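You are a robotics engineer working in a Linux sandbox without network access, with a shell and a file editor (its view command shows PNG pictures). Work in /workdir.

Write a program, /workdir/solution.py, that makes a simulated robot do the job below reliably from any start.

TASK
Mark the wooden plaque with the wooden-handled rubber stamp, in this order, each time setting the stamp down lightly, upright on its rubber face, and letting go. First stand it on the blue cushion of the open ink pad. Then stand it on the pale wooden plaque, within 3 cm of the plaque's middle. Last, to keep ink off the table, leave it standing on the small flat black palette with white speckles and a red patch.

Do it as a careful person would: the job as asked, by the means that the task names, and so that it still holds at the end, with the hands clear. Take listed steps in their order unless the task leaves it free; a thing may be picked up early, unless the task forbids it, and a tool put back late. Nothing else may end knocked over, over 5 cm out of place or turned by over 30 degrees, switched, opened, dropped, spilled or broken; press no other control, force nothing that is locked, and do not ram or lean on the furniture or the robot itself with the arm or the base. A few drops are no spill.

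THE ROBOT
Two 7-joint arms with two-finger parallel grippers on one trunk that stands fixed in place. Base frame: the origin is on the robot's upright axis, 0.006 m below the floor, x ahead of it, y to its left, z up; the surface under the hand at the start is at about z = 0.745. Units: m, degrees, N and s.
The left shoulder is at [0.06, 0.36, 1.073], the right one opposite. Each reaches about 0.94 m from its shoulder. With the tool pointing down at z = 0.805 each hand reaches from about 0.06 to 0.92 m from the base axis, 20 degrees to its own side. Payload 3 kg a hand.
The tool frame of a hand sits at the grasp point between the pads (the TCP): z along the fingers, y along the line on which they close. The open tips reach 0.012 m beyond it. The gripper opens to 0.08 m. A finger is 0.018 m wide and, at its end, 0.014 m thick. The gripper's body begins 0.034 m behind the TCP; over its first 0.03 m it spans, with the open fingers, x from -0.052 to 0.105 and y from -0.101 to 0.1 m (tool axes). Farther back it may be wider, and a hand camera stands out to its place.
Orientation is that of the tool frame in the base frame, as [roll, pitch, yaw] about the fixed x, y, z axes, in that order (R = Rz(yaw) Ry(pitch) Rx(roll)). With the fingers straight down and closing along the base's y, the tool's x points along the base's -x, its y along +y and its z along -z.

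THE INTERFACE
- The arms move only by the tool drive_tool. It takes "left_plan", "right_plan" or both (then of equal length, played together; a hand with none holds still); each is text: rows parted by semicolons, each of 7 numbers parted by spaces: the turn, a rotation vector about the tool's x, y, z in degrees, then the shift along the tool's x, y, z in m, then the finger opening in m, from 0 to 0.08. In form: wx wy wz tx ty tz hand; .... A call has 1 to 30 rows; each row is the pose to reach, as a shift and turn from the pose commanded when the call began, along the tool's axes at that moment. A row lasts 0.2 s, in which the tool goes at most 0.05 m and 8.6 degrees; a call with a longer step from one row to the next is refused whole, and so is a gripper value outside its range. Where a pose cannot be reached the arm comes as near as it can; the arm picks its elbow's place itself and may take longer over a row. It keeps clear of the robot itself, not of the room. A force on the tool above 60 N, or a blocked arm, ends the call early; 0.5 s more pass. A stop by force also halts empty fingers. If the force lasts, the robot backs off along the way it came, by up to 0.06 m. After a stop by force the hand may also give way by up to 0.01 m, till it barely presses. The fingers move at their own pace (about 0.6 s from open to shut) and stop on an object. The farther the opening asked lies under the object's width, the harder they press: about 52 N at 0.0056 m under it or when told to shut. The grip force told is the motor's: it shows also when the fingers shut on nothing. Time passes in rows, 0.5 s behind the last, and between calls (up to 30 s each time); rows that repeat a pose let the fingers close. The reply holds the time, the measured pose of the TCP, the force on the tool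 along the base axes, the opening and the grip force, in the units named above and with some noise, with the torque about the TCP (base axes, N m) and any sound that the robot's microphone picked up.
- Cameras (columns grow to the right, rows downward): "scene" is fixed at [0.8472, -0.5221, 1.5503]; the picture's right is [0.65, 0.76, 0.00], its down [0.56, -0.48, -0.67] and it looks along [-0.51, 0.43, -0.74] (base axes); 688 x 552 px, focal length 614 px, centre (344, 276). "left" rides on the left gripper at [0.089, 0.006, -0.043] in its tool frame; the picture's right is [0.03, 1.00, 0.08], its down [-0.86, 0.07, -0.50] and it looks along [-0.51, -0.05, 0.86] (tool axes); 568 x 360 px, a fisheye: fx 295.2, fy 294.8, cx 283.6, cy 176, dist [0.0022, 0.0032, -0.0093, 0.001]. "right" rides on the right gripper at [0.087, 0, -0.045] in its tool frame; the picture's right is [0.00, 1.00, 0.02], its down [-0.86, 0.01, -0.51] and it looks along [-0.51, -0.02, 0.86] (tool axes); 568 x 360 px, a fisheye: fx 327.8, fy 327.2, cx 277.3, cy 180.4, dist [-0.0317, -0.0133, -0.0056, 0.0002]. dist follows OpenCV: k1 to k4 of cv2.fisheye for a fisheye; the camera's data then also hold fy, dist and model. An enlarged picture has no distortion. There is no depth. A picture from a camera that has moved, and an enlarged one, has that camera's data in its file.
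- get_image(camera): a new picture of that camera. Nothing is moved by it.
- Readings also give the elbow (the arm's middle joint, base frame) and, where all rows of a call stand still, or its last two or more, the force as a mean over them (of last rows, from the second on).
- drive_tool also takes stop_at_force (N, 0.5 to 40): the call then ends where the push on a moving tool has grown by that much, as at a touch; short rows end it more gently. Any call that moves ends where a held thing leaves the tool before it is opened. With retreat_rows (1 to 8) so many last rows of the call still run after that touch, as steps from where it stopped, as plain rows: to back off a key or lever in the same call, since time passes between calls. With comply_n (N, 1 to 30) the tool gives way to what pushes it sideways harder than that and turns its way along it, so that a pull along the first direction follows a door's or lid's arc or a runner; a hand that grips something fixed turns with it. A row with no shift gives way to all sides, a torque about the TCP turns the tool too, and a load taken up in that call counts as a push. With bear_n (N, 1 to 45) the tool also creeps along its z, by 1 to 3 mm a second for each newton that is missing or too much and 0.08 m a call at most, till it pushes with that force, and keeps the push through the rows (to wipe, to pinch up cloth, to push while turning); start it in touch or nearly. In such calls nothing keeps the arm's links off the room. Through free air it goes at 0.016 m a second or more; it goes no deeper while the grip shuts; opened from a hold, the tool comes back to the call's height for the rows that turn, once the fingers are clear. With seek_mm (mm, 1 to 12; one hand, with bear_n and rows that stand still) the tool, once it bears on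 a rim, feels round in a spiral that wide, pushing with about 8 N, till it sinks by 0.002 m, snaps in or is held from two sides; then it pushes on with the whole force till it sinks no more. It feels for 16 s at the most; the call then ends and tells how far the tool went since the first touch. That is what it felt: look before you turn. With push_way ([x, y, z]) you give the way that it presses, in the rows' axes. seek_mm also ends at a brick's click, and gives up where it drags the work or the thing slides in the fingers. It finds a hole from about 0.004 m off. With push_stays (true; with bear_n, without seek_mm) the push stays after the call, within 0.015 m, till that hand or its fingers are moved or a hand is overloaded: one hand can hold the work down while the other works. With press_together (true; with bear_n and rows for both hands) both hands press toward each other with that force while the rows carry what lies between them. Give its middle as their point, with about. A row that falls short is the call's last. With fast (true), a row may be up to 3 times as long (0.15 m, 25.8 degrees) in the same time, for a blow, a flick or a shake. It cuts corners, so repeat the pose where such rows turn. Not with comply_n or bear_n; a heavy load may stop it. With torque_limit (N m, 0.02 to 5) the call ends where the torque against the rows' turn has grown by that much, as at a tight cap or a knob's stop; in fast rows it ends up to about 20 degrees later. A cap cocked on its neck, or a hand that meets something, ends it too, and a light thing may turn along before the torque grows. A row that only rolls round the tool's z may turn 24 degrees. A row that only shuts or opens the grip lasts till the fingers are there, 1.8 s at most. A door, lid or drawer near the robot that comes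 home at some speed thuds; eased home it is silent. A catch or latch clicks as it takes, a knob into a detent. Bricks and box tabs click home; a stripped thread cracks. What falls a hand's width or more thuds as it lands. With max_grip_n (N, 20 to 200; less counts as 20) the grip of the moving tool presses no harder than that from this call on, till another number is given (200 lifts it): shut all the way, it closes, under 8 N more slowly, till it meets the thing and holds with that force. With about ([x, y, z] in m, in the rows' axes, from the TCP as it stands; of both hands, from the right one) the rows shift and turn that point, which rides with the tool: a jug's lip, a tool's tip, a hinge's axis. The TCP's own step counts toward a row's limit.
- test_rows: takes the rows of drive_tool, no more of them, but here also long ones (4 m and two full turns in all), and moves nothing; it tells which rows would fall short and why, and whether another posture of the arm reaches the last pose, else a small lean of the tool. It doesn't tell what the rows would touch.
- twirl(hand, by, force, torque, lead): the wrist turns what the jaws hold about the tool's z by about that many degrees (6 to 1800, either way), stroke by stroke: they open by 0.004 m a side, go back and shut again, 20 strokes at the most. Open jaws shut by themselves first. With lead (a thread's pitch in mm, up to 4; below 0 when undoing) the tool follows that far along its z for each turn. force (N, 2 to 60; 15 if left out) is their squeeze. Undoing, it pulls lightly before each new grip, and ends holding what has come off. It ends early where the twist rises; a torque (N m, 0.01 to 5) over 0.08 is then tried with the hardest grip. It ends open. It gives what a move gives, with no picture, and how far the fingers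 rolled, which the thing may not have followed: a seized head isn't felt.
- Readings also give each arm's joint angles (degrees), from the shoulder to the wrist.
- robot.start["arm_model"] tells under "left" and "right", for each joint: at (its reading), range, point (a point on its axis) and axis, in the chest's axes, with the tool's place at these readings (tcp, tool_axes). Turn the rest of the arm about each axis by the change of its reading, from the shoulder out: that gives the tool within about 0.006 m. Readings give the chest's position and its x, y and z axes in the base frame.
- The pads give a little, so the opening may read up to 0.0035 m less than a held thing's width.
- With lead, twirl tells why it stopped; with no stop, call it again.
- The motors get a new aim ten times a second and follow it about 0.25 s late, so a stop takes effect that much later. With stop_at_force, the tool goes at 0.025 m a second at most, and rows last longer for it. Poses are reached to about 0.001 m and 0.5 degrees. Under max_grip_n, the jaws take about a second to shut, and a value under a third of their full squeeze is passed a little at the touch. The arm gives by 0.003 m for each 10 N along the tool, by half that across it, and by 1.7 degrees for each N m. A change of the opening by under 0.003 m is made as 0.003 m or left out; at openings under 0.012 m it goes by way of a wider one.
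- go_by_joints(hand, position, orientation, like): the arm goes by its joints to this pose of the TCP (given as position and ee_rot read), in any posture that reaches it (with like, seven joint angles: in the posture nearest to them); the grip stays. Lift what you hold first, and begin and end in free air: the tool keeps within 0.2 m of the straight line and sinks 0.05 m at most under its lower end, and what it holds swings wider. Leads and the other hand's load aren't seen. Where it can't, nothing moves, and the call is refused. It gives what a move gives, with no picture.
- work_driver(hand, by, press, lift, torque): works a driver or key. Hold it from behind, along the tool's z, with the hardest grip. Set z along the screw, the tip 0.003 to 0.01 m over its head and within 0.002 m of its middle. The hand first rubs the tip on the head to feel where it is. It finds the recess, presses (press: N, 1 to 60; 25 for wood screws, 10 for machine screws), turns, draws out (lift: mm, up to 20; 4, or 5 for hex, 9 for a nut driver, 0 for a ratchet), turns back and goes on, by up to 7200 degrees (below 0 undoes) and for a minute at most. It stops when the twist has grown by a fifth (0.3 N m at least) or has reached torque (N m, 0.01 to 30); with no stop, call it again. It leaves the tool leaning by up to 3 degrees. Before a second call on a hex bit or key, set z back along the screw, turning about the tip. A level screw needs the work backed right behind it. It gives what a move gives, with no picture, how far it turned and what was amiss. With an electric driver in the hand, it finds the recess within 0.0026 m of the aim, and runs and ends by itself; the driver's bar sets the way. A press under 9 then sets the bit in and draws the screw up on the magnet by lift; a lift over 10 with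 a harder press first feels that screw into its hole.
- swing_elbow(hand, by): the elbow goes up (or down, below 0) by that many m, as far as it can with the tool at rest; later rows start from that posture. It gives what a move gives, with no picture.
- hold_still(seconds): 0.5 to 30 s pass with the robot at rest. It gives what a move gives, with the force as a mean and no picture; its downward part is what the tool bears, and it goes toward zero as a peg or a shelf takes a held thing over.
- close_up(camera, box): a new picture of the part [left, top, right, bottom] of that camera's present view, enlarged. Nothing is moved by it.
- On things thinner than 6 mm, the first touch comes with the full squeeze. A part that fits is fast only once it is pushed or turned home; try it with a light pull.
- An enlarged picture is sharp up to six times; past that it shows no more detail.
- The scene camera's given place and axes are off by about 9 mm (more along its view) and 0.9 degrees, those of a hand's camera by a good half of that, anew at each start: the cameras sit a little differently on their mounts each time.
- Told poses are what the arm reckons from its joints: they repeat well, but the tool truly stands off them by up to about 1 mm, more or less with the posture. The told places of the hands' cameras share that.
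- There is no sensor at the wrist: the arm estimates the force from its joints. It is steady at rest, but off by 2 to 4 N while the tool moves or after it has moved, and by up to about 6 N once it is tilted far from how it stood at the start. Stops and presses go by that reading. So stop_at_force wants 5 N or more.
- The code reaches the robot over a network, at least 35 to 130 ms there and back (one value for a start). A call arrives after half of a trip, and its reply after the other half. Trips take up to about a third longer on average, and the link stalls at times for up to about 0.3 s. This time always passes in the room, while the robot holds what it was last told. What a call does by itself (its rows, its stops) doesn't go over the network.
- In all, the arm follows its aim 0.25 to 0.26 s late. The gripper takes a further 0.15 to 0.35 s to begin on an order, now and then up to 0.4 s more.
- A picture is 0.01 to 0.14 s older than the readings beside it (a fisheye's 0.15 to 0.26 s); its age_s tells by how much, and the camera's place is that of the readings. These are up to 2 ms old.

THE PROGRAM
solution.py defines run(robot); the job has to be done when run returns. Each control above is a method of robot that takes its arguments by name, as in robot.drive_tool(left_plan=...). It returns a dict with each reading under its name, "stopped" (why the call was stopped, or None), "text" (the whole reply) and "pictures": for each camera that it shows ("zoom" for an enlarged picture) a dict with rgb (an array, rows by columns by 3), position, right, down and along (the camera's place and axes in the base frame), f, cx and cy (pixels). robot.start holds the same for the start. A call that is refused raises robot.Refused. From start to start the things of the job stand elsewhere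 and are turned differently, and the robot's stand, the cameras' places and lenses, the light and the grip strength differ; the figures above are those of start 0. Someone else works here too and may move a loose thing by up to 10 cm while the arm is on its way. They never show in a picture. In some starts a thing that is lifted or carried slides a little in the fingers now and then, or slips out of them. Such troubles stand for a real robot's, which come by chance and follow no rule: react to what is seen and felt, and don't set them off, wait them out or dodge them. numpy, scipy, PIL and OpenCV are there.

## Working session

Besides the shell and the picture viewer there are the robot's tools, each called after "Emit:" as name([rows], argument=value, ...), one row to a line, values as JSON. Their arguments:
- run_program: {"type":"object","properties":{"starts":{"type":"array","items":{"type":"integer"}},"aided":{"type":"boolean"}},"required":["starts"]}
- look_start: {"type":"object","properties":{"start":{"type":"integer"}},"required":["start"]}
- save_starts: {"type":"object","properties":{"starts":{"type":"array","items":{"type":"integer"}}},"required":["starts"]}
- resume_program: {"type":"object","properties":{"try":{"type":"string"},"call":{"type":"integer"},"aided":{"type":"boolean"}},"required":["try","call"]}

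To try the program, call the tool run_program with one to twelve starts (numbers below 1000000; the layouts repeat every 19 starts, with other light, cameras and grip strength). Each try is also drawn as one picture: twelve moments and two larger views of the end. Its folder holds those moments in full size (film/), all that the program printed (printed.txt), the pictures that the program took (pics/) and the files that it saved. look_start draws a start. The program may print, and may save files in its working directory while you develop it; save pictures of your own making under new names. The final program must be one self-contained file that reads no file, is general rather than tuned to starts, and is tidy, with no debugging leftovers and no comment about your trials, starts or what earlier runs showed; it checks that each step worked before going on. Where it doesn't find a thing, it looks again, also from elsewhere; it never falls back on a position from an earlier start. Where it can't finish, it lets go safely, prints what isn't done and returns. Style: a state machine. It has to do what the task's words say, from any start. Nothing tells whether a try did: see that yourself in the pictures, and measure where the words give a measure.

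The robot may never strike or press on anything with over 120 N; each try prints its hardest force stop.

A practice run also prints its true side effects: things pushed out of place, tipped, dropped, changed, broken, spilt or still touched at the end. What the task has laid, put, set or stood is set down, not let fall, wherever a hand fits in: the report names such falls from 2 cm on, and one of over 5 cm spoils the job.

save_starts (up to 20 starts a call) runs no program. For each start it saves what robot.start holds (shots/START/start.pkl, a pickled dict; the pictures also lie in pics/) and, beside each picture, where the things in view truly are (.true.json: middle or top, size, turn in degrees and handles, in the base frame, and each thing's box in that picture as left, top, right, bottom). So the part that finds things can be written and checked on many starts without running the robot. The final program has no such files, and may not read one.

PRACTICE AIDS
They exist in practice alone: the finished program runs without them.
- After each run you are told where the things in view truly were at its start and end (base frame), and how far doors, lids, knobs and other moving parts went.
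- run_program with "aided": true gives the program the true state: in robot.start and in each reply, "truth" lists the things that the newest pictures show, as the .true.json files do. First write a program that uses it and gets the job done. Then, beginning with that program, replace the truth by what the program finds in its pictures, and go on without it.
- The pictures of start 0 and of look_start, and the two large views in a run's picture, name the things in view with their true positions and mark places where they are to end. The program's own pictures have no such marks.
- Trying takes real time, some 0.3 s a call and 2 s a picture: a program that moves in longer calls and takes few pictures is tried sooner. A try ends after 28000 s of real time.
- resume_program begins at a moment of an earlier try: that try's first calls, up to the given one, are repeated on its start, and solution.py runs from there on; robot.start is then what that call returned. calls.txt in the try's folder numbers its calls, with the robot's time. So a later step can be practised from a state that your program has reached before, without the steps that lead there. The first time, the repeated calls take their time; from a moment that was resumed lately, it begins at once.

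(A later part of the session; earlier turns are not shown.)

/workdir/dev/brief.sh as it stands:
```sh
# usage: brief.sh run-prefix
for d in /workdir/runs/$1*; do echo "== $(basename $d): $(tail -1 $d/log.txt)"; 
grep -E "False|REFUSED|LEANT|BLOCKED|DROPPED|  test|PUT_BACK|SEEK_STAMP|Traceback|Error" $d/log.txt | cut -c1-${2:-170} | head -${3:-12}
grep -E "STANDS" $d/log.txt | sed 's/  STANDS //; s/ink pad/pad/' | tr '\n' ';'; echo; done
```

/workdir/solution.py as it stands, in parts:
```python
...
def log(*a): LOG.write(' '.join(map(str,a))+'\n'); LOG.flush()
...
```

Emit:
run_program(starts=[17,18,31,100,101,107,119,120,126,133,140,141], aided=true)

```text
start 17: the program ran to its end; ended at 179 s after 100 calls; force stops 0; side effects: none; picture: runs/016_start17/film.png
truly, at the start (base frame, m): rubber stamp middle [0.392, 0.036, 0.783], turned -70.0 degrees; ink pad top [0.311, 0.222, 0.758], turned -80.0 degrees; wooden plaque middle [0.418, -0.179, 0.752], turned -167.0 degrees; black paint palette middle [0.645, 0.044, 0.749], turned -108.0 degrees; yellow bowl middle [0.685, -0.325, 0.764], turned -79.0 degrees; paint brush middle [0.688, -0.238, 0.749], turned -5.0 degrees; embosser lever middle [0.708, 0.333, 0.887], turned to -65.0 degrees (shut -65.0, open 0.0); bead jar middle [0.792, -0.34, 0.792], turned -52.0 degrees; bottle cap middle [0.777, -0.478, 0.918], turned -67.0 degrees; paint pot middle [0.659, -0.094, 0.764], turned -107.0 degrees; water jar middle [0.784, -0.136, 0.787], turned -25.0 degrees; foiled card token middle [0.58, 0.217, 0.746], turned -83.0 degrees; water bottle middle [0.777, -0.478, 0.833], turned -67.0 degrees; index card middle [0.649, -0.498, 0.744], its own corners [[0.601, -0.442, 0.744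], [0.622, -0.567, 0.744], [0.697, -0.555, 0.744], [0.676, -0.43, 0.744]], 100% lying open; foiled card token middle [0.697, 0.233, 0.746], turned -60.0 degrees; crayon stub middle [0.859, -0.338, 0.749], turned -74.0 degrees
truly, at the end (base frame, m): rubber stamp middle [0.644, 0.044, 0.793], turned 173.0 degrees; ink pad top [0.311, 0.222, 0.758], turned -80.0 degrees; wooden plaque middle [0.418, -0.179, 0.752], turned -167.0 degrees; black paint palette middle [0.645, 0.044, 0.749], turned -108.0 degrees; ink pad middle [0.346, 0.228, 0.752], turned -80.0 degrees; embosser lever middle [0.708, 0.333, 0.887], turned to -65.0 degrees (shut -65.0, open 0.0)
truly, parts that move: embosser lever turns from -65 (shut) to 0 (open) degrees: -65 at the start, -65 to -65 on the way, -65 at the end; glue gun trigger slides from 0 (shut) to 12 (open) mm: -0 at the start, -0 to -0 on the way, -0 at the end; desk fan vanes turns from 0 (shut) to 180 (open) degrees: 0 at the start, 0 to 0 on the way, 0 at the end; desk fan speed dial turns from 0 (shut) to 120 (open) degrees: 0 at the start, 0 to 0 on the way, 0 at the end; kitchen scale tare button slides from 0 (shut) to 2 (open) mm: -0 at the start, -0 to -0 on the way, -0 at the end
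The stamp stands on the ink pad.
The stamp stands on the plaque.
The stamp stands on the palette.

start 18: the program ran to its end; ended at 177 s after 96 calls; force stops 0; side effects: none; picture: runs/016_start18/film.png
truly, at the start (base frame, m): rubber stamp middle [0.406, -0.028, 0.775], turned -83.0 degrees; ink pad top [0.473, 0.191, 0.75], turned 172.0 degrees; wooden plaque middle [0.382, -0.356, 0.744], turned 150.0 degrees; black paint palette middle [0.652, -0.075, 0.74], turned 177.0 degrees; yellow bowl middle [0.582, -0.429, 0.756], turned -84.0 degrees; embosser lever middle [0.785, 0.239, 0.878], turned to -65.0 degrees (shut -65.0, open 0.0); paint pot middle [0.584, -0.257, 0.756], turned -86.0 degrees; foiled card token middle [0.626, 0.152, 0.738], turned -65.0 degrees; ink pad middle [0.468, 0.156, 0.744], turned 172.0 degrees; bead jar middle [0.733, -0.381, 0.783], turned -95.0 degrees; paint brush middle [0.696, -0.316, 0.741], turned 13.0 degrees; index card middle [0.594, -0.572, 0.736], its own corners [[0.556, -0.509, 0.736], [0.556, -0.636, 0.736], [0.632, -0.636, 0.736], [0.632, -0.509, 0.736]], 100% lying open; foiled card token middle [0.777, 0.126, 0.738], turned -70.0 degrees; water jar middle [0.781, -0.223, 0.778], turned -102.0 degrees; water bottle middle [0.8, -0.57, 0.825], turned -95.0 degrees; crayon stub middle [0.824, -0.451, 0.74], turned -87.0 degrees
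truly, at the end (base frame, m): rubber stamp middle [0.653, -0.075, 0.784], turned -74.0 degrees; ink pad top [0.473, 0.191, 0.75], turned 172.0 degrees; wooden plaque middle [0.382, -0.356, 0.744], turned 150.0 degrees; black paint palette middle [0.652, -0.075, 0.74], turned 177.0 degrees; ink pad middle [0.468, 0.156, 0.744], turned 172.0 degrees; yellow bowl middle [0.582, -0.429, 0.756], turned -84.0 degrees
truly, parts that move: embosser lever turns from -65 (shut) to 0 (open) degrees: -65 at the start, -65 to -65 on the way, -65 at the end; glue gun trigger slides from 0 (shut) to 12 (open) mm: -0 at the start, -0 to -0 on the way, -0 at the end; desk fan vanes turns from 0 (shut) to 180 (open) degrees: 0 at the start, 0 to 0 on the way, 0 at the end; desk fan speed dial turns from 0 (shut) to 120 (open) degrees: 0 at the start, 0 to 0 on the way, 0 at the end; kitchen scale tare button slides from 0 (shut) to 2 (open) mm: -0 at the start, -0 to -0 on the way, -0 at the end
The stamp stands on the ink pad.
The stamp stands on the plaque.
The stamp stands on the palette.

start 31: the program ran to its end; ended at 190 s after 103 calls; force stops 0; side effects: none; picture: runs/016_start31/film.png
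truly, at the start (base frame, m): rubber stamp middle [0.616, -0.093, 0.771], turned -86.0 degrees; ink pad top [0.659, 0.343, 0.746], turned 95.0 degrees; wooden plaque middle [0.551, -0.332, 0.74], turned -83.0 degrees; black paint palette middle [0.773, 0.014, 0.737], turned 80.0 degrees; paint pot middle [0.733, -0.201, 0.752], turned -32.0 degrees; foiled card token middle [0.703, 0.2, 0.734], turned -50.0 degrees; embosser lever middle [0.862, 0.329, 0.875], turned to -65.0 degrees (shut -65.0, open 0.0); ink pad middle [0.623, 0.34, 0.74], turned 95.0 degrees; yellow bowl middle [0.79, -0.348, 0.753], turned -110.0 degrees; index card middle [0.743, -0.496, 0.733], its own corners [[0.7, -0.436, 0.733], [0.711, -0.563, 0.733], [0.787, -0.556, 0.733], [0.776, -0.429, 0.733]], 100% lying open; bottle cap middle [0.888, -0.447, 0.906], turned -48.0 degrees; paint brush middle [0.856, -0.231, 0.738], turned 13.0 degrees; foiled card token middle [0.883, 0.261, 0.734], turned -106.0 degrees; bead jar middle [0.904, -0.288, 0.78], turned -55.0 degrees; water bottle middle [0.888, -0.447, 0.821], turned -48.0 degrees
truly, at the end (base frame, m): rubber stamp middle [0.773, 0.015, 0.781], turned -29.0 degrees; ink pad top [0.659, 0.343, 0.746], turned 95.0 degrees; wooden plaque middle [0.551, -0.332, 0.74], turned -83.0 degrees; black paint palette middle [0.773, 0.014, 0.737], turned 80.0 degrees
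truly, parts that move: embosser lever turns from -65 (shut) to 0 (open) degrees: -65 at the start, -65 to -65 on the way, -65 at the end; desk fan speed dial turns from 0 (shut) to 120 (open) degrees: 0 at the start, 0 to 0 on the way, 0 at the end; kitchen scale tare button slides from 0 (shut) to 2 (open) mm: -0 at the start, -0 to -0 on the way, -0 at the end; desk fan vanes turns from 0 (shut) to 180 (open) degrees: 0 at the start, 0 to 0 on the way, 0 at the end
The stamp stands on the ink pad.
The stamp stands on the plaque.
The stamp stands on the palette.

start 100: the program ran to its end; ended at 214 s after 120 calls; force stops 0; side effects: none; picture: runs/016_start100/film.png
truly, at the start (base frame, m): rubber stamp middle [0.618, -0.05, 0.774], turned -101.0 degrees; ink pad top [0.609, 0.294, 0.749], turned -97.0 degrees; wooden plaque middle [0.572, -0.342, 0.743], turned 57.0 degrees; black paint palette middle [0.689, -0.089, 0.74], turned 149.0 degrees; yellow bowl middle [0.681, -0.428, 0.754], turned -107.0 degrees; ink pad middle [0.645, 0.29, 0.743], turned -97.0 degrees; paint brush middle [0.769, -0.284, 0.74], turned -11.0 degrees; foiled card token middle [0.72, 0.114, 0.737], turned -153.0 degrees; paint pot middle [0.767, -0.212, 0.755], turned -132.0 degrees; bead jar middle [0.823, -0.409, 0.782], turned -68.0 degrees; water bottle middle [0.812, -0.526, 0.824], turned -130.0 degrees; foiled card token middle [0.794, 0.086, 0.737], turned -80.0 degrees; water jar middle [0.865, -0.212, 0.777], turned -38.0 degrees; index card middle [0.68, -0.592, 0.735], its own corners [[0.644, -0.528, 0.735], [0.64, -0.655, 0.735], [0.716, -0.657, 0.735], [0.72, -0.53, 0.735]], 100% lying open; embosser lever middle [0.895, 0.213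, 0.878], turned to -65.0 degrees (shut -65.0, open 0.0); crayon stub middle [0.901, -0.472, 0.739], turned -71.0 degrees
truly, at the end (base frame, m): rubber stamp middle [0.689, -0.089, 0.783], turned -116.0 degrees; ink pad top [0.609, 0.294, 0.749], turned -97.0 degrees; wooden plaque middle [0.572, -0.342, 0.743], turned 57.0 degrees; black paint palette middle [0.689, -0.089, 0.74], turned 149.0 degrees
truly, parts that move: embosser lever turns from -65 (shut) to 0 (open) degrees: -65 at the start, -65 to -65 on the way, -65 at the end; desk fan speed dial turns from 0 (shut) to 120 (open) degrees: 0 at the start, 0 to 0 on the way, 0 at the end; desk fan vanes turns from 0 (shut) to 180 (open) degrees: 0 at the start, 0 to 0 on the way, 0 at the end; kitchen scale tare button slides from 0 (shut) to 2 (open) mm: -0 at the start, -0 to -0 on the way, -0 at the end
The stamp stands on the ink pad.
The stamp stands on the plaque.
The stamp stands on the palette.

start 101: the program ran to its end; ended at 178 s after 100 calls; force stops 0; side effects: none; picture: runs/016_start101/film.png
truly, at the start (base frame, m): rubber stamp middle [0.452, 0.021, 0.778], turned -89.0 degrees; ink pad top [0.568, 0.37, 0.753], turned -171.0 degrees; wooden plaque middle [0.496, -0.358, 0.747], turned -106.0 degrees; black paint palette middle [0.735, 0.065, 0.744], turned 68.0 degrees; paint brush middle [0.731, -0.223, 0.745], turned -28.0 degrees; yellow bowl middle [0.742, -0.375, 0.759], turned -33.0 degrees; bottle cap middle [0.85, -0.412, 0.913], turned -53.0 degrees; paint pot middle [0.722, -0.141, 0.759], turned -96.0 degrees; ink pad middle [0.574, 0.335, 0.747], turned -171.0 degrees; embosser lever middle [0.796, 0.315, 0.882], turned to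 -65.0 degrees (shut -65.0, open 0.0); water bottle middle [0.85, -0.412, 0.828], turned -53.0 degrees; foiled card token middle [0.714, 0.164, 0.741], turned -91.0 degrees; bead jar middle [0.866, -0.284, 0.787], turned -77.0 degrees; water jar middle [0.813, -0.129, 0.782], turned -107.0 degrees; index card middle [0.704, -0.513, 0.74], its own corners [[0.659, -0.454, 0.74], [0.674, -0.581, 0.74], [0.749, -0.571, 0.74], [0.734, -0.445, 0.74]], 100% lying open; foiled card token middle [0.777, 0.197, 0.741], turned -97.0 degrees
truly, at the end (base frame, m): rubber stamp middle [0.734, 0.067, 0.788], turned -35.0 degrees; ink pad top [0.568, 0.37, 0.754], turned -171.0 degrees; wooden plaque middle [0.496, -0.358, 0.747], turned -106.0 degrees; black paint palette middle [0.735, 0.065, 0.744], turned 68.0 degrees; ink pad middle [0.574, 0.335, 0.748], turned -171.0 degrees
truly, parts that move: embosser lever turns from -65 (shut) to 0 (open) degrees: -65 at the start, -65 to -65 on the way, -65 at the end; desk fan vanes turns from 0 (shut) to 180 (open) degrees: 0 at the start, 0 to 0 on the way, 0 at the end; desk fan speed dial turns from 0 (shut) to 120 (open) degrees: 0 at the start, 0 to 0 on the way, 0 at the end; kitchen scale tare button slides from 0 (shut) to 2 (open) mm: -0 at the start, -0 to -0 on the way, -0 at the end
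The stamp stands on the ink pad.
The stamp stands on the plaque.
The stamp stands on the palette.

start 107: the program ran to its end; ended at 175 s after 101 calls; force stops 0; side effects: none; picture: runs/016_start107/film.png
truly, at the start (base frame, m): rubber stamp middle [0.616, -0.093, 0.771], turned -86.0 degrees; ink pad top [0.659, 0.343, 0.746], turned 95.0 degrees; wooden plaque middle [0.551, -0.333, 0.74], turned -83.0 degrees; black paint palette middle [0.773, 0.014, 0.737], turned 80.0 degrees; bottle cap middle [0.888, -0.447, 0.906], turned -48.0 degrees; paint pot middle [0.733, -0.201, 0.752], turned -32.0 degrees; yellow bowl middle [0.79, -0.348, 0.753], turned -110.0 degrees; ink pad middle [0.623, 0.34, 0.74], turned 95.0 degrees; index card middle [0.743, -0.496, 0.733], its own corners [[0.7, -0.436, 0.733], [0.711, -0.563, 0.733], [0.787, -0.556, 0.733], [0.776, -0.43, 0.733]], 100% lying open; foiled card token middle [0.703, 0.2, 0.734], turned -50.0 degrees; water bottle middle [0.888, -0.447, 0.821], turned -48.0 degrees; bead jar middle [0.904, -0.288, 0.78], turned -55.0 degrees; glue stick cap middle [0.887, -0.513, 0.808], turned -124.0 degrees; paint brush middle [0.856, -0.231, 0.738], turned 13.0 degrees; embosser lever middle [0.862, 0.329, 0.875], turned to -65.0 degrees (shut -65.0, open 0.0); glue stick middle [0.887, -0.513, 0.772], turned -124.0 degrees
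truly, at the end (base frame, m): rubber stamp middle [0.774, 0.017, 0.781], turned -29.0 degrees; ink pad top [0.659, 0.343, 0.746], turned 95.0 degrees; wooden plaque middle [0.551, -0.333, 0.74], turned -83.0 degrees; black paint palette middle [0.773, 0.014, 0.737], turned 80.0 degrees
truly, parts that move: embosser lever turns from -65 (shut) to 0 (open) degrees: -65 at the start, -65 to -65 on the way, -65 at the end; desk fan speed dial turns from 0 (shut) to 120 (open) degrees: 0 at the start, 0 to 0 on the way, 0 at the end; kitchen scale tare button slides from 0 (shut) to 2 (open) mm: -0 at the start, -0 to -0 on the way, -0 at the end; desk fan vanes turns from 0 (shut) to 180 (open) degrees: 0 at the start, 0 to 0 on the way, 0 at the end
The stamp stands on the ink pad.
The stamp stands on the plaque.
The stamp stands on the palette.

start 119: the program ran to its end; ended at 187 s after 104 calls; force stops 0; side effects: none; picture: runs/016_start119/film.png
truly, at the start (base frame, m): rubber stamp middle [0.618, -0.05, 0.774], turned -101.0 degrees; ink pad top [0.609, 0.294, 0.749], turned -97.0 degrees; wooden plaque middle [0.572, -0.342, 0.743], turned 57.0 degrees; black paint palette middle [0.689, -0.089, 0.74], turned 149.0 degrees; yellow bowl middle [0.681, -0.428, 0.754], turned -107.0 degrees; ink pad middle [0.645, 0.29, 0.743], turned -97.0 degrees; paint brush middle [0.769, -0.284, 0.74], turned -11.0 degrees; paint pot middle [0.767, -0.212, 0.755], turned -132.0 degrees; foiled card token middle [0.72, 0.114, 0.737], turned -153.0 degrees; bead jar middle [0.823, -0.409, 0.782], turned -68.0 degrees; bottle cap middle [0.812, -0.526, 0.908], turned -130.0 degrees; embosser lever middle [0.895, 0.213, 0.878], turned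 to -65.0 degrees (shut -65.0, open 0.0); foiled card token middle [0.794, 0.086, 0.737], turned -80.0 degrees; water jar middle [0.865, -0.212, 0.777], turned -38.0 degrees; water bottle middle [0.812, -0.526, 0.824], turned -130.0 degrees; index card middle [0.68, -0.592, 0.735], its own corners [[0.644, -0.528, 0.735], [0.64, -0.655, 0.735], [0.716, -0.657, 0.735], [0.72, -0.53, 0.735]], 100% lying open
truly, at the end (base frame, m): rubber stamp middle [0.69, -0.091, 0.783], turned -121.0 degrees; ink pad top [0.609, 0.294, 0.749], turned -97.0 degrees; wooden plaque middle [0.572, -0.342, 0.743], turned 57.0 degrees; black paint palette middle [0.689, -0.089, 0.74], turned 149.0 degrees
truly, parts that move: embosser lever turns from -65 (shut) to 0 (open) degrees: -65 at the start, -65 to -65 on the way, -65 at the end; desk fan speed dial turns from 0 (shut) to 120 (open) degrees: 0 at the start, 0 to 0 on the way, 0 at the end; desk fan vanes turns from 0 (shut) to 180 (open) degrees: 0 at the start, 0 to 0 on the way, 0 at the end; kitchen scale tare button slides from 0 (shut) to 2 (open) mm: -0 at the start, -0 to -0 on the way, -0 at the end
The stamp stands on the ink pad.
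The stamp stands on the plaque.
The stamp stands on the palette.

start 120: the program ran to its end; ended at 186 s after 101 calls; force stops 0; side effects: none; picture: runs/016_start120/film.png
truly, at the start (base frame, m): rubber stamp middle [0.452, 0.021, 0.778], turned -89.0 degrees; ink pad top [0.568, 0.37, 0.753], turned -171.0 degrees; wooden plaque middle [0.496, -0.359, 0.747], turned -106.0 degrees; black paint palette middle [0.735, 0.065, 0.744], turned 68.0 degrees; paint brush middle [0.731, -0.223, 0.745], turned -28.0 degrees; paint pot middle [0.722, -0.142, 0.759], turned -96.0 degrees; ink pad middle [0.574, 0.335, 0.747], turned -171.0 degrees; yellow bowl middle [0.742, -0.375, 0.759], turned -33.0 degrees; water jar middle [0.813, -0.129, 0.782], turned -107.0 degrees; bottle cap middle [0.85, -0.413, 0.913], turned -53.0 degrees; embosser lever middle [0.796, 0.315, 0.882], turned to -65.0 degrees (shut -65.0, open 0.0); bead jar middle [0.866, -0.285, 0.787], turned -77.0 degrees; water bottle middle [0.85, -0.413, 0.828], turned -53.0 degrees; foiled card token middle [0.714, 0.164, 0.741], turned -91.0 degrees; index card middle [0.704, -0.513, 0.74], its own corners [[0.659, -0.455, 0.74], [0.674, -0.581, 0.74], [0.749, -0.572, 0.74], [0.734, -0.446, 0.74]], 100% lying open; foiled card token middle [0.777, 0.197, 0.741], turned -97.0 degrees
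truly, at the end (base frame, m): rubber stamp middle [0.733, 0.066, 0.788], turned -34.0 degrees; ink pad top [0.569, 0.37, 0.754], turned -171.0 degrees; wooden plaque middle [0.496, -0.359, 0.747], turned -106.0 degrees; black paint palette middle [0.735, 0.065, 0.744], turned 68.0 degrees; ink pad middle [0.574, 0.334, 0.748], turned -171.0 degrees
truly, parts that move: embosser lever turns from -65 (shut) to 0 (open) degrees: -65 at the start, -65 to -65 on the way, -65 at the end; desk fan vanes turns from 0 (shut) to 180 (open) degrees: 0 at the start, 0 to 0 on the way, 0 at the end; desk fan speed dial turns from 0 (shut) to 120 (open) degrees: 0 at the start, 0 to 0 on the way, 0 at the end; kitchen scale tare button slides from 0 (shut) to 2 (open) mm: -0 at the start, -0 to -0 on the way, -0 at the end
The stamp stands on the ink pad.
The stamp stands on the plaque.
The stamp stands on the palette.

start 126: the program ran to its end; ended at 183 s after 102 calls; force stops 0; side effects: none; picture: runs/016_start126/film.png
truly, at the start (base frame, m): rubber stamp middle [0.616, -0.093, 0.771], turned -86.0 degrees; ink pad top [0.659, 0.343, 0.746], turned 95.0 degrees; wooden plaque middle [0.551, -0.332, 0.74], turned -83.0 degrees; black paint palette middle [0.773, 0.014, 0.737], turned 80.0 degrees; paint pot middle [0.733, -0.201, 0.752], turned -32.0 degrees; yellow bowl middle [0.79, -0.348, 0.753], turned -110.0 degrees; foiled card token middle [0.703, 0.2, 0.734], turned -50.0 degrees; ink pad middle [0.623, 0.34, 0.74], turned 95.0 degrees; paint brush middle [0.856, -0.231, 0.738], turned 13.0 degrees; bead jar middle [0.904, -0.288, 0.78], turned -55.0 degrees; bottle cap middle [0.888, -0.447, 0.906], turned -48.0 degrees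; water jar middle [0.921, -0.135, 0.775], turned -132.0 degrees; index card middle [0.743, -0.496, 0.733], its own corners [[0.7, -0.436, 0.733], [0.711, -0.563, 0.733], [0.787, -0.556, 0.733], [0.776, -0.429, 0.733]], 100% lying open; water bottle middle [0.888, -0.447, 0.821], turned -48.0 degrees; embosser lever middle [0.862, 0.329, 0.875], turned to -65.0 degrees (shut -65.0, open 0.0); glue stick cap middle [0.887, -0.513, 0.808], turned -124.0 degrees
truly, at the end (base frame, m): rubber stamp middle [0.767, 0.01, 0.781], turned -27.0 degrees; ink pad top [0.659, 0.343, 0.746], turned 95.0 degrees; wooden plaque middle [0.551, -0.332, 0.74], turned -83.0 degrees; black paint palette middle [0.773, 0.015, 0.737], turned 80.0 degrees
truly, parts that move: embosser lever turns from -65 (shut) to 0 (open) degrees: -65 at the start, -65 to -65 on the way, -65 at the end; desk fan speed dial turns from 0 (shut) to 120 (open) degrees: 0 at the start, 0 to 0 on the way, 0 at the end; kitchen scale tare button slides from 0 (shut) to 2 (open) mm: -0 at the start, -0 to -0 on the way, -0 at the end; desk fan vanes turns from 0 (shut) to 180 (open) degrees: 0 at the start, 0 to 0 on the way, 0 at the end
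The stamp stands on the ink pad.
The stamp stands on the plaque.
The stamp stands on the palette.

start 133: the program ran to its end; ended at 184 s after 101 calls; force stops 0; side effects: none; picture: runs/016_start133/film.png
truly, at the start (base frame, m): rubber stamp middle [0.565, 0.014, 0.784], turned -72.0 degrees; ink pad top [0.417, 0.238, 0.759], turned 45.0 degrees; wooden plaque middle [0.43, -0.385, 0.753], turned -81.0 degrees; black paint palette middle [0.661, -0.019, 0.75], turned -148.0 degrees; embosser lever middle [0.786, 0.277, 0.888], turned to -65.0 degrees (shut -65.0, open 0.0); foiled card token middle [0.655, 0.162, 0.747], turned -104.0 degrees; foiled card token middle [0.763, 0.137, 0.747], turned -134.0 degrees; ink pad middle [0.391, 0.264, 0.754], turned 45.0 degrees; paint pot middle [0.635, -0.161, 0.765], turned -110.0 degrees; paint brush middle [0.666, -0.278, 0.751], turned -16.0 degrees; bottle cap middle [0.74, -0.473, 0.919], turned -127.0 degrees; yellow bowl middle [0.661, -0.398, 0.765], turned -151.0 degrees; water bottle middle [0.74, -0.473, 0.834], turned -127.0 degrees; water jar middle [0.754, -0.192, 0.788], turned -115.0 degrees; index card middle [0.614, -0.538, 0.746], its own corners [[0.574, -0.476, 0.746], [0.577, -0.603, 0.746], [0.653, -0.601, 0.746], [0.65, -0.474, 0.746]], 100% lying open; bead jar middle [0.779, -0.363, 0.793], turned -92.0 degrees
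truly, at the end (base frame, m): rubber stamp middle [0.659, -0.02, 0.794], turned 127.0 degrees; ink pad top [0.417, 0.238, 0.76], turned 45.0 degrees; wooden plaque middle [0.43, -0.385, 0.753], turned -81.0 degrees; black paint palette middle [0.661, -0.019, 0.75], turned -148.0 degrees; ink pad middle [0.391, 0.264, 0.754], turned 45.0 degrees
truly, parts that move: embosser lever turns from -65 (shut) to 0 (open) degrees: -65 at the start, -65 to -65 on the way, -65 at the end; glue gun trigger slides from 0 (shut) to 12 (open) mm: -0 at the start, -0 to -0 on the way, -0 at the end; desk fan vanes turns from 0 (shut) to 180 (open) degrees: 0 at the start, 0 to 0 on the way, 0 at the end; desk fan speed dial turns from 0 (shut) to 120 (open) degrees: 0 at the start, 0 to 0 on the way, 0 at the end; kitchen scale tare button slides from 0 (shut) to 2 (open) mm: -0 at the start, -0 to -0 on the way, -0 at the end
The stamp stands on the ink pad.
The stamp stands on the plaque.
The stamp stands on the palette.

start 140: the program ran to its end; ended at 178 s after 98 calls; force stops 0; side effects: none; picture: runs/016_start140/film.png
truly, at the start (base frame, m): rubber stamp middle [0.353, -0.21, 0.776], turned -74.0 degrees; ink pad top [0.419, 0.188, 0.751], turned 121.0 degrees; wooden plaque middle [0.447, -0.122, 0.745], turned 127.0 degrees; black paint palette middle [0.565, -0.052, 0.741], turned 99.0 degrees; bottle cap middle [0.78, -0.463, 0.91], turned -85.0 degrees; yellow bowl middle [0.653, -0.289, 0.756], turned -123.0 degrees; water bottle middle [0.78, -0.463, 0.826], turned -85.0 degrees; index card middle [0.639, -0.48, 0.737], its own corners [[0.593, -0.422, 0.737], [0.61, -0.548, 0.737], [0.685, -0.538, 0.737], [0.669,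 -0.412, 0.737]], 100% lying open; embosser lever middle [0.724, 0.349, 0.879], turned to -65.0 degrees (shut -65.0, open 0.0); bead jar middle [0.764, -0.326, 0.784], turned -98.0 degrees; foiled card token middle [0.596, 0.278, 0.739], turned -98.0 degrees; paint brush middle [0.653, -0.205, 0.742], turned 21.0 degrees; foiled card token middle [0.655, 0.206, 0.739], turned -130.0 degrees; ink pad middle [0.388, 0.169, 0.745], turned 121.0 degrees; glue stick cap middle [0.803, -0.573, 0.821], turned -53.0 degrees; index card pad middle [0.645, -0.615, 0.742], turned -90.0 degrees
truly, at the end (base frame, m): rubber stamp middle [0.563, -0.053, 0.785], turned -4.0 degrees; ink pad top [0.419, 0.188, 0.751], turned 121.0 degrees; wooden plaque middle [0.447, -0.122, 0.745], turned 127.0 degrees; black paint palette middle [0.565, -0.052, 0.741], turned 99.0 degrees; ink pad middle [0.388, 0.169, 0.745], turned 121.0 degrees; embosser lever middle [0.724, 0.349, 0.879], turned to -65.0 degrees (shut -65.0, open 0.0); foiled card token middle [0.596, 0.278, 0.739], turned -98.0 degrees
truly, parts that move: embosser lever turns from -65 (shut) to 0 (open) degrees: -65 at the start, -65 to -65 on the way, -65 at the end; desk fan vanes turns from 0 (shut) to 180 (open) degrees: 0 at the start, 0 to 0 on the way, 0 at the end; glue gun trigger slides from 0 (shut) to 12 (open) mm: -0 at the start, -0 to -0 on the way, -0 at the end; desk fan speed dial turns from 0 (shut) to 120 (open) degrees: 0 at the start, 0 to 0 on the way, 0 at the end; kitchen scale tare button slides from 0 (shut) to 2 (open) mm: -0 at the start, -0 to -0 on the way, -0 at the end
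The stamp stands on the ink pad.
The stamp stands on the plaque.
The stamp stands on the palette.

start 141: the program ran to its end; ended at 200 s after 107 calls; force stops 0; side effects: none; picture: runs/016_start141/film.png
truly, at the start (base frame, m): rubber stamp middle [0.337, 0.059, 0.77], turned -80.0 degrees; ink pad top [0.498, 0.168, 0.745], turned 42.0 degrees; wooden plaque middle [0.32, -0.145, 0.739], turned -167.0 degrees; black paint palette middle [0.613, -0.042, 0.736], turned 17.0 degrees; embosser lever middle [0.762, 0.248, 0.874], turned to -65.0 degrees (shut -65.0, open 0.0); ink pad middle [0.474, 0.194, 0.739], turned 42.0 degrees; foiled card token middle [0.635, 0.118, 0.733], turned -49.0 degrees; paint pot middle [0.536, -0.18, 0.751], turned -51.0 degrees; foiled card token middle [0.733, 0.176, 0.733], turned -93.0 degrees; yellow bowl middle [0.504, -0.39, 0.751], turned -125.0 degrees; paint brush middle [0.649, -0.301, 0.736], turned 6.0 degrees; bead jar middle [0.682, -0.39, 0.779], turned -110.0 degrees; water jar middle [0.752, -0.215, 0.774], turned -125.0 degrees; varnish pot middle [0.837, 0.099, 0.754], turned -39.0 degrees; bottle cap middle [0.707, -0.559, 0.905], turned -74.0 degrees; desk fan vanes middle [0.893, -0.09, 0.996], turned to 0.0 degrees (shut 0.0, open 180.0)
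truly, at the end (base frame, m): rubber stamp middle [0.613, -0.04, 0.779], turned 122.0 degrees; ink pad top [0.498, 0.168, 0.745], turned 42.0 degrees; wooden plaque middle [0.32, -0.145, 0.739], turned -167.0 degrees; black paint palette middle [0.613, -0.042, 0.736], turned 17.0 degrees; yellow bowl middle [0.504, -0.39, 0.751], turned -125.0 degrees; index card middle [0.517, -0.548, 0.731], its own corners [[0.483, -0.482, 0.731], [0.475, -0.609, 0.731], [0.551, -0.614, 0.731], [0.559, -0.487, 0.731]], 100% lying open; ink pad middle [0.474, 0.194, 0.739], turned 42.0 degrees; bottle cap middle [0.707, -0.559, 0.905], turned -74.0 degrees; glue stick cap middle [0.63, -0.62, 0.809], turned -104.0 degrees
truly, parts that move: embosser lever turns from -65 (shut) to 0 (open) degrees: -65 at the start, -65 to -65 on the way, -65 at the end; desk fan vanes turns from 0 (shut) to 180 (open) degrees: 0 at the start, 0 to 0 on the way, 0 at the end; desk fan speed dial turns from 0 (shut) to 120 (open) degrees: 0 at the start, 0 to 0 on the way, 0 at the end; glue gun trigger slides from 0 (shut) to 12 (open) mm: -0 at the start, -0 to -0 on the way, -0 at the end; small spray bottle trigger turns from 0 (shut) to 20 (open) degrees: -0 at the start, -0 to -0 on the way, -0 at the end; kitchen scale tare button slides from 0 (shut) to 2 (open) mm: -0 at the start, -0 to -0 on the way, -0 at the end
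The stamp stands on the ink pad.
The stamp stands on the plaque.
The stamp stands on the palette.
```

```bash
cd /workdir && cat >> dev/brief.sh <<'E'
for d in /workdir/runs/$1*; do echo -n "$(basename $d): "; grep -E "STATE GRASP|TOUCHED" $d/log.txt | sed -E 's/.*op ([0-9.]+).*/\1/' | tr '\n' ' '; echo; done
E
sh dev/brief.sh 016 130 6
```

```text
== 016_start100: END done 3 transfers 4 t 213.6 elbows [0.3711, -0.406]
  move right DROPPED [ 0.578 -0.34   0.829 17.25  21.   ] err [  6.  107.5  -0.2   5.9   0.2] op 0.0022 F [1.2, 1.8, 2.7] {'step':
STATE CARRY -> SEEK_STAMP right t 126.2
STATE SEEK_STAMP -> PLAN right t 142.9
pad True off 0.9 margin 13.9;plaque True off 0.7 margin 25.3;palette True off 0.1 margin 17.7;
== 016_start101: END done 3 transfers 3 t 178.4 elbows [0.3779, -0.389]
pad True off 0.8 margin 14.7;plaque True off 15.5 margin 16.5;palette True off 1.3 margin 15.6;
== 016_start107: END done 3 transfers 3 t 174.6 elbows [0.392, -0.39]
pad True off 0.8 margin 13.5;plaque True off 16.7 margin 14.2;palette True off 2.7 margin 12.9;
== 016_start119: END done 3 transfers 3 t 187.3 elbows [0.3691, -0.4451]
pad True off 0.9 margin 14.2;plaque True off 1.1 margin 23.4;palette True off 2.1 margin 18.4;
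== 016_start120: END done 3 transfers 3 t 185.7 elbows [0.376, -0.3922]
pad True off 0.8 margin 14.7;plaque True off 15.1 margin 13.5;palette True off 1.7 margin 14.9;
== 016_start126: END done 3 transfers 3 t 182.6 elbows [0.391, -0.3889]
pad True off 0.1 margin 14.9;plaque True off 15.2 margin 10.6;palette True off 7.9 margin 9.0;
== 016_start133: END done 3 transfers 3 t 183.7 elbows [0.3649, -0.42]
pad True off 0.4 margin 14.1;plaque True off 1.1 margin 18.1;palette True off 2.4 margin 16.6;
== 016_start140: END done 3 transfers 3 t 177.7 elbows [0.3699, -0.397]
pad True off 0.7 margin 14.0;plaque True off 1.6 margin 23.3;palette True off 0.8 margin 15.7;
== 016_start141: END done 3 transfers 3 t 199.8 elbows [0.3641, -0.418]
pad True off 1.0 margin 13.6;plaque True off 1.1 margin 26.6;palette True off 1.0 margin 14.9;
== 016_start17: END done 3 transfers 3 t 178.6 elbows [0.3639, -0.3941]
pad True off 1.1 margin 13.9;plaque True off 1.0 margin 22.2;palette True off 0.8 margin 16.0;
== 016_start18: END done 3 transfers 3 t 177.4 elbows [0.3711, -0.3911]
pad True off 1.1 margin 14.1;plaque True off 0.8 margin 25.7;palette True off 2.9 margin 10.0;
== 016_start31: END done 3 transfers 3 t 190.3 elbows [0.3902, -0.386]
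pad True off 0.0 margin 14.8;plaque True off 14.6 margin 15.6;palette True off 0.8 margin 13.8;
016_start100: 0.0277 0.0277 0.0274 0.0277 0.0274 0.0277 0.0274 
016_start101: 0.0281 0.0279 0.0275 0.0275 0.0281 0.0279 
016_start107: 0.0281 0.0277 0.0277 0.0277 0.0274 0.0271 
016_start119: 0.0276 0.0274 0.0276 0.0274 0.0285 0.0285 
016_start120: 0.0277 0.0277 0.0272 0.0269 0.028 0.0277 
016_start126: 0.0263 0.0263 0.0263 0.0259 0.0263 0.0263 
016_start133: 0.0283 0.0281 0.028 0.0279 0.0281 0.028 
016_start140: 0.0274 0.0272 0.0277 0.0275 0.027 0.0269 
016_start141: 0.0274 0.0272 0.0279 0.0277 0.0279 0.0277 
016_start17: 0.0279 0.0279 0.0273 0.0273 0.0276 0.0273 
016_start18: 0.0276 0.0276 0.0278 0.0276 0.0276 0.0273 
016_start31: 0.0287 0.0287 0.0287 0.0284 0.0294 0.029 
```

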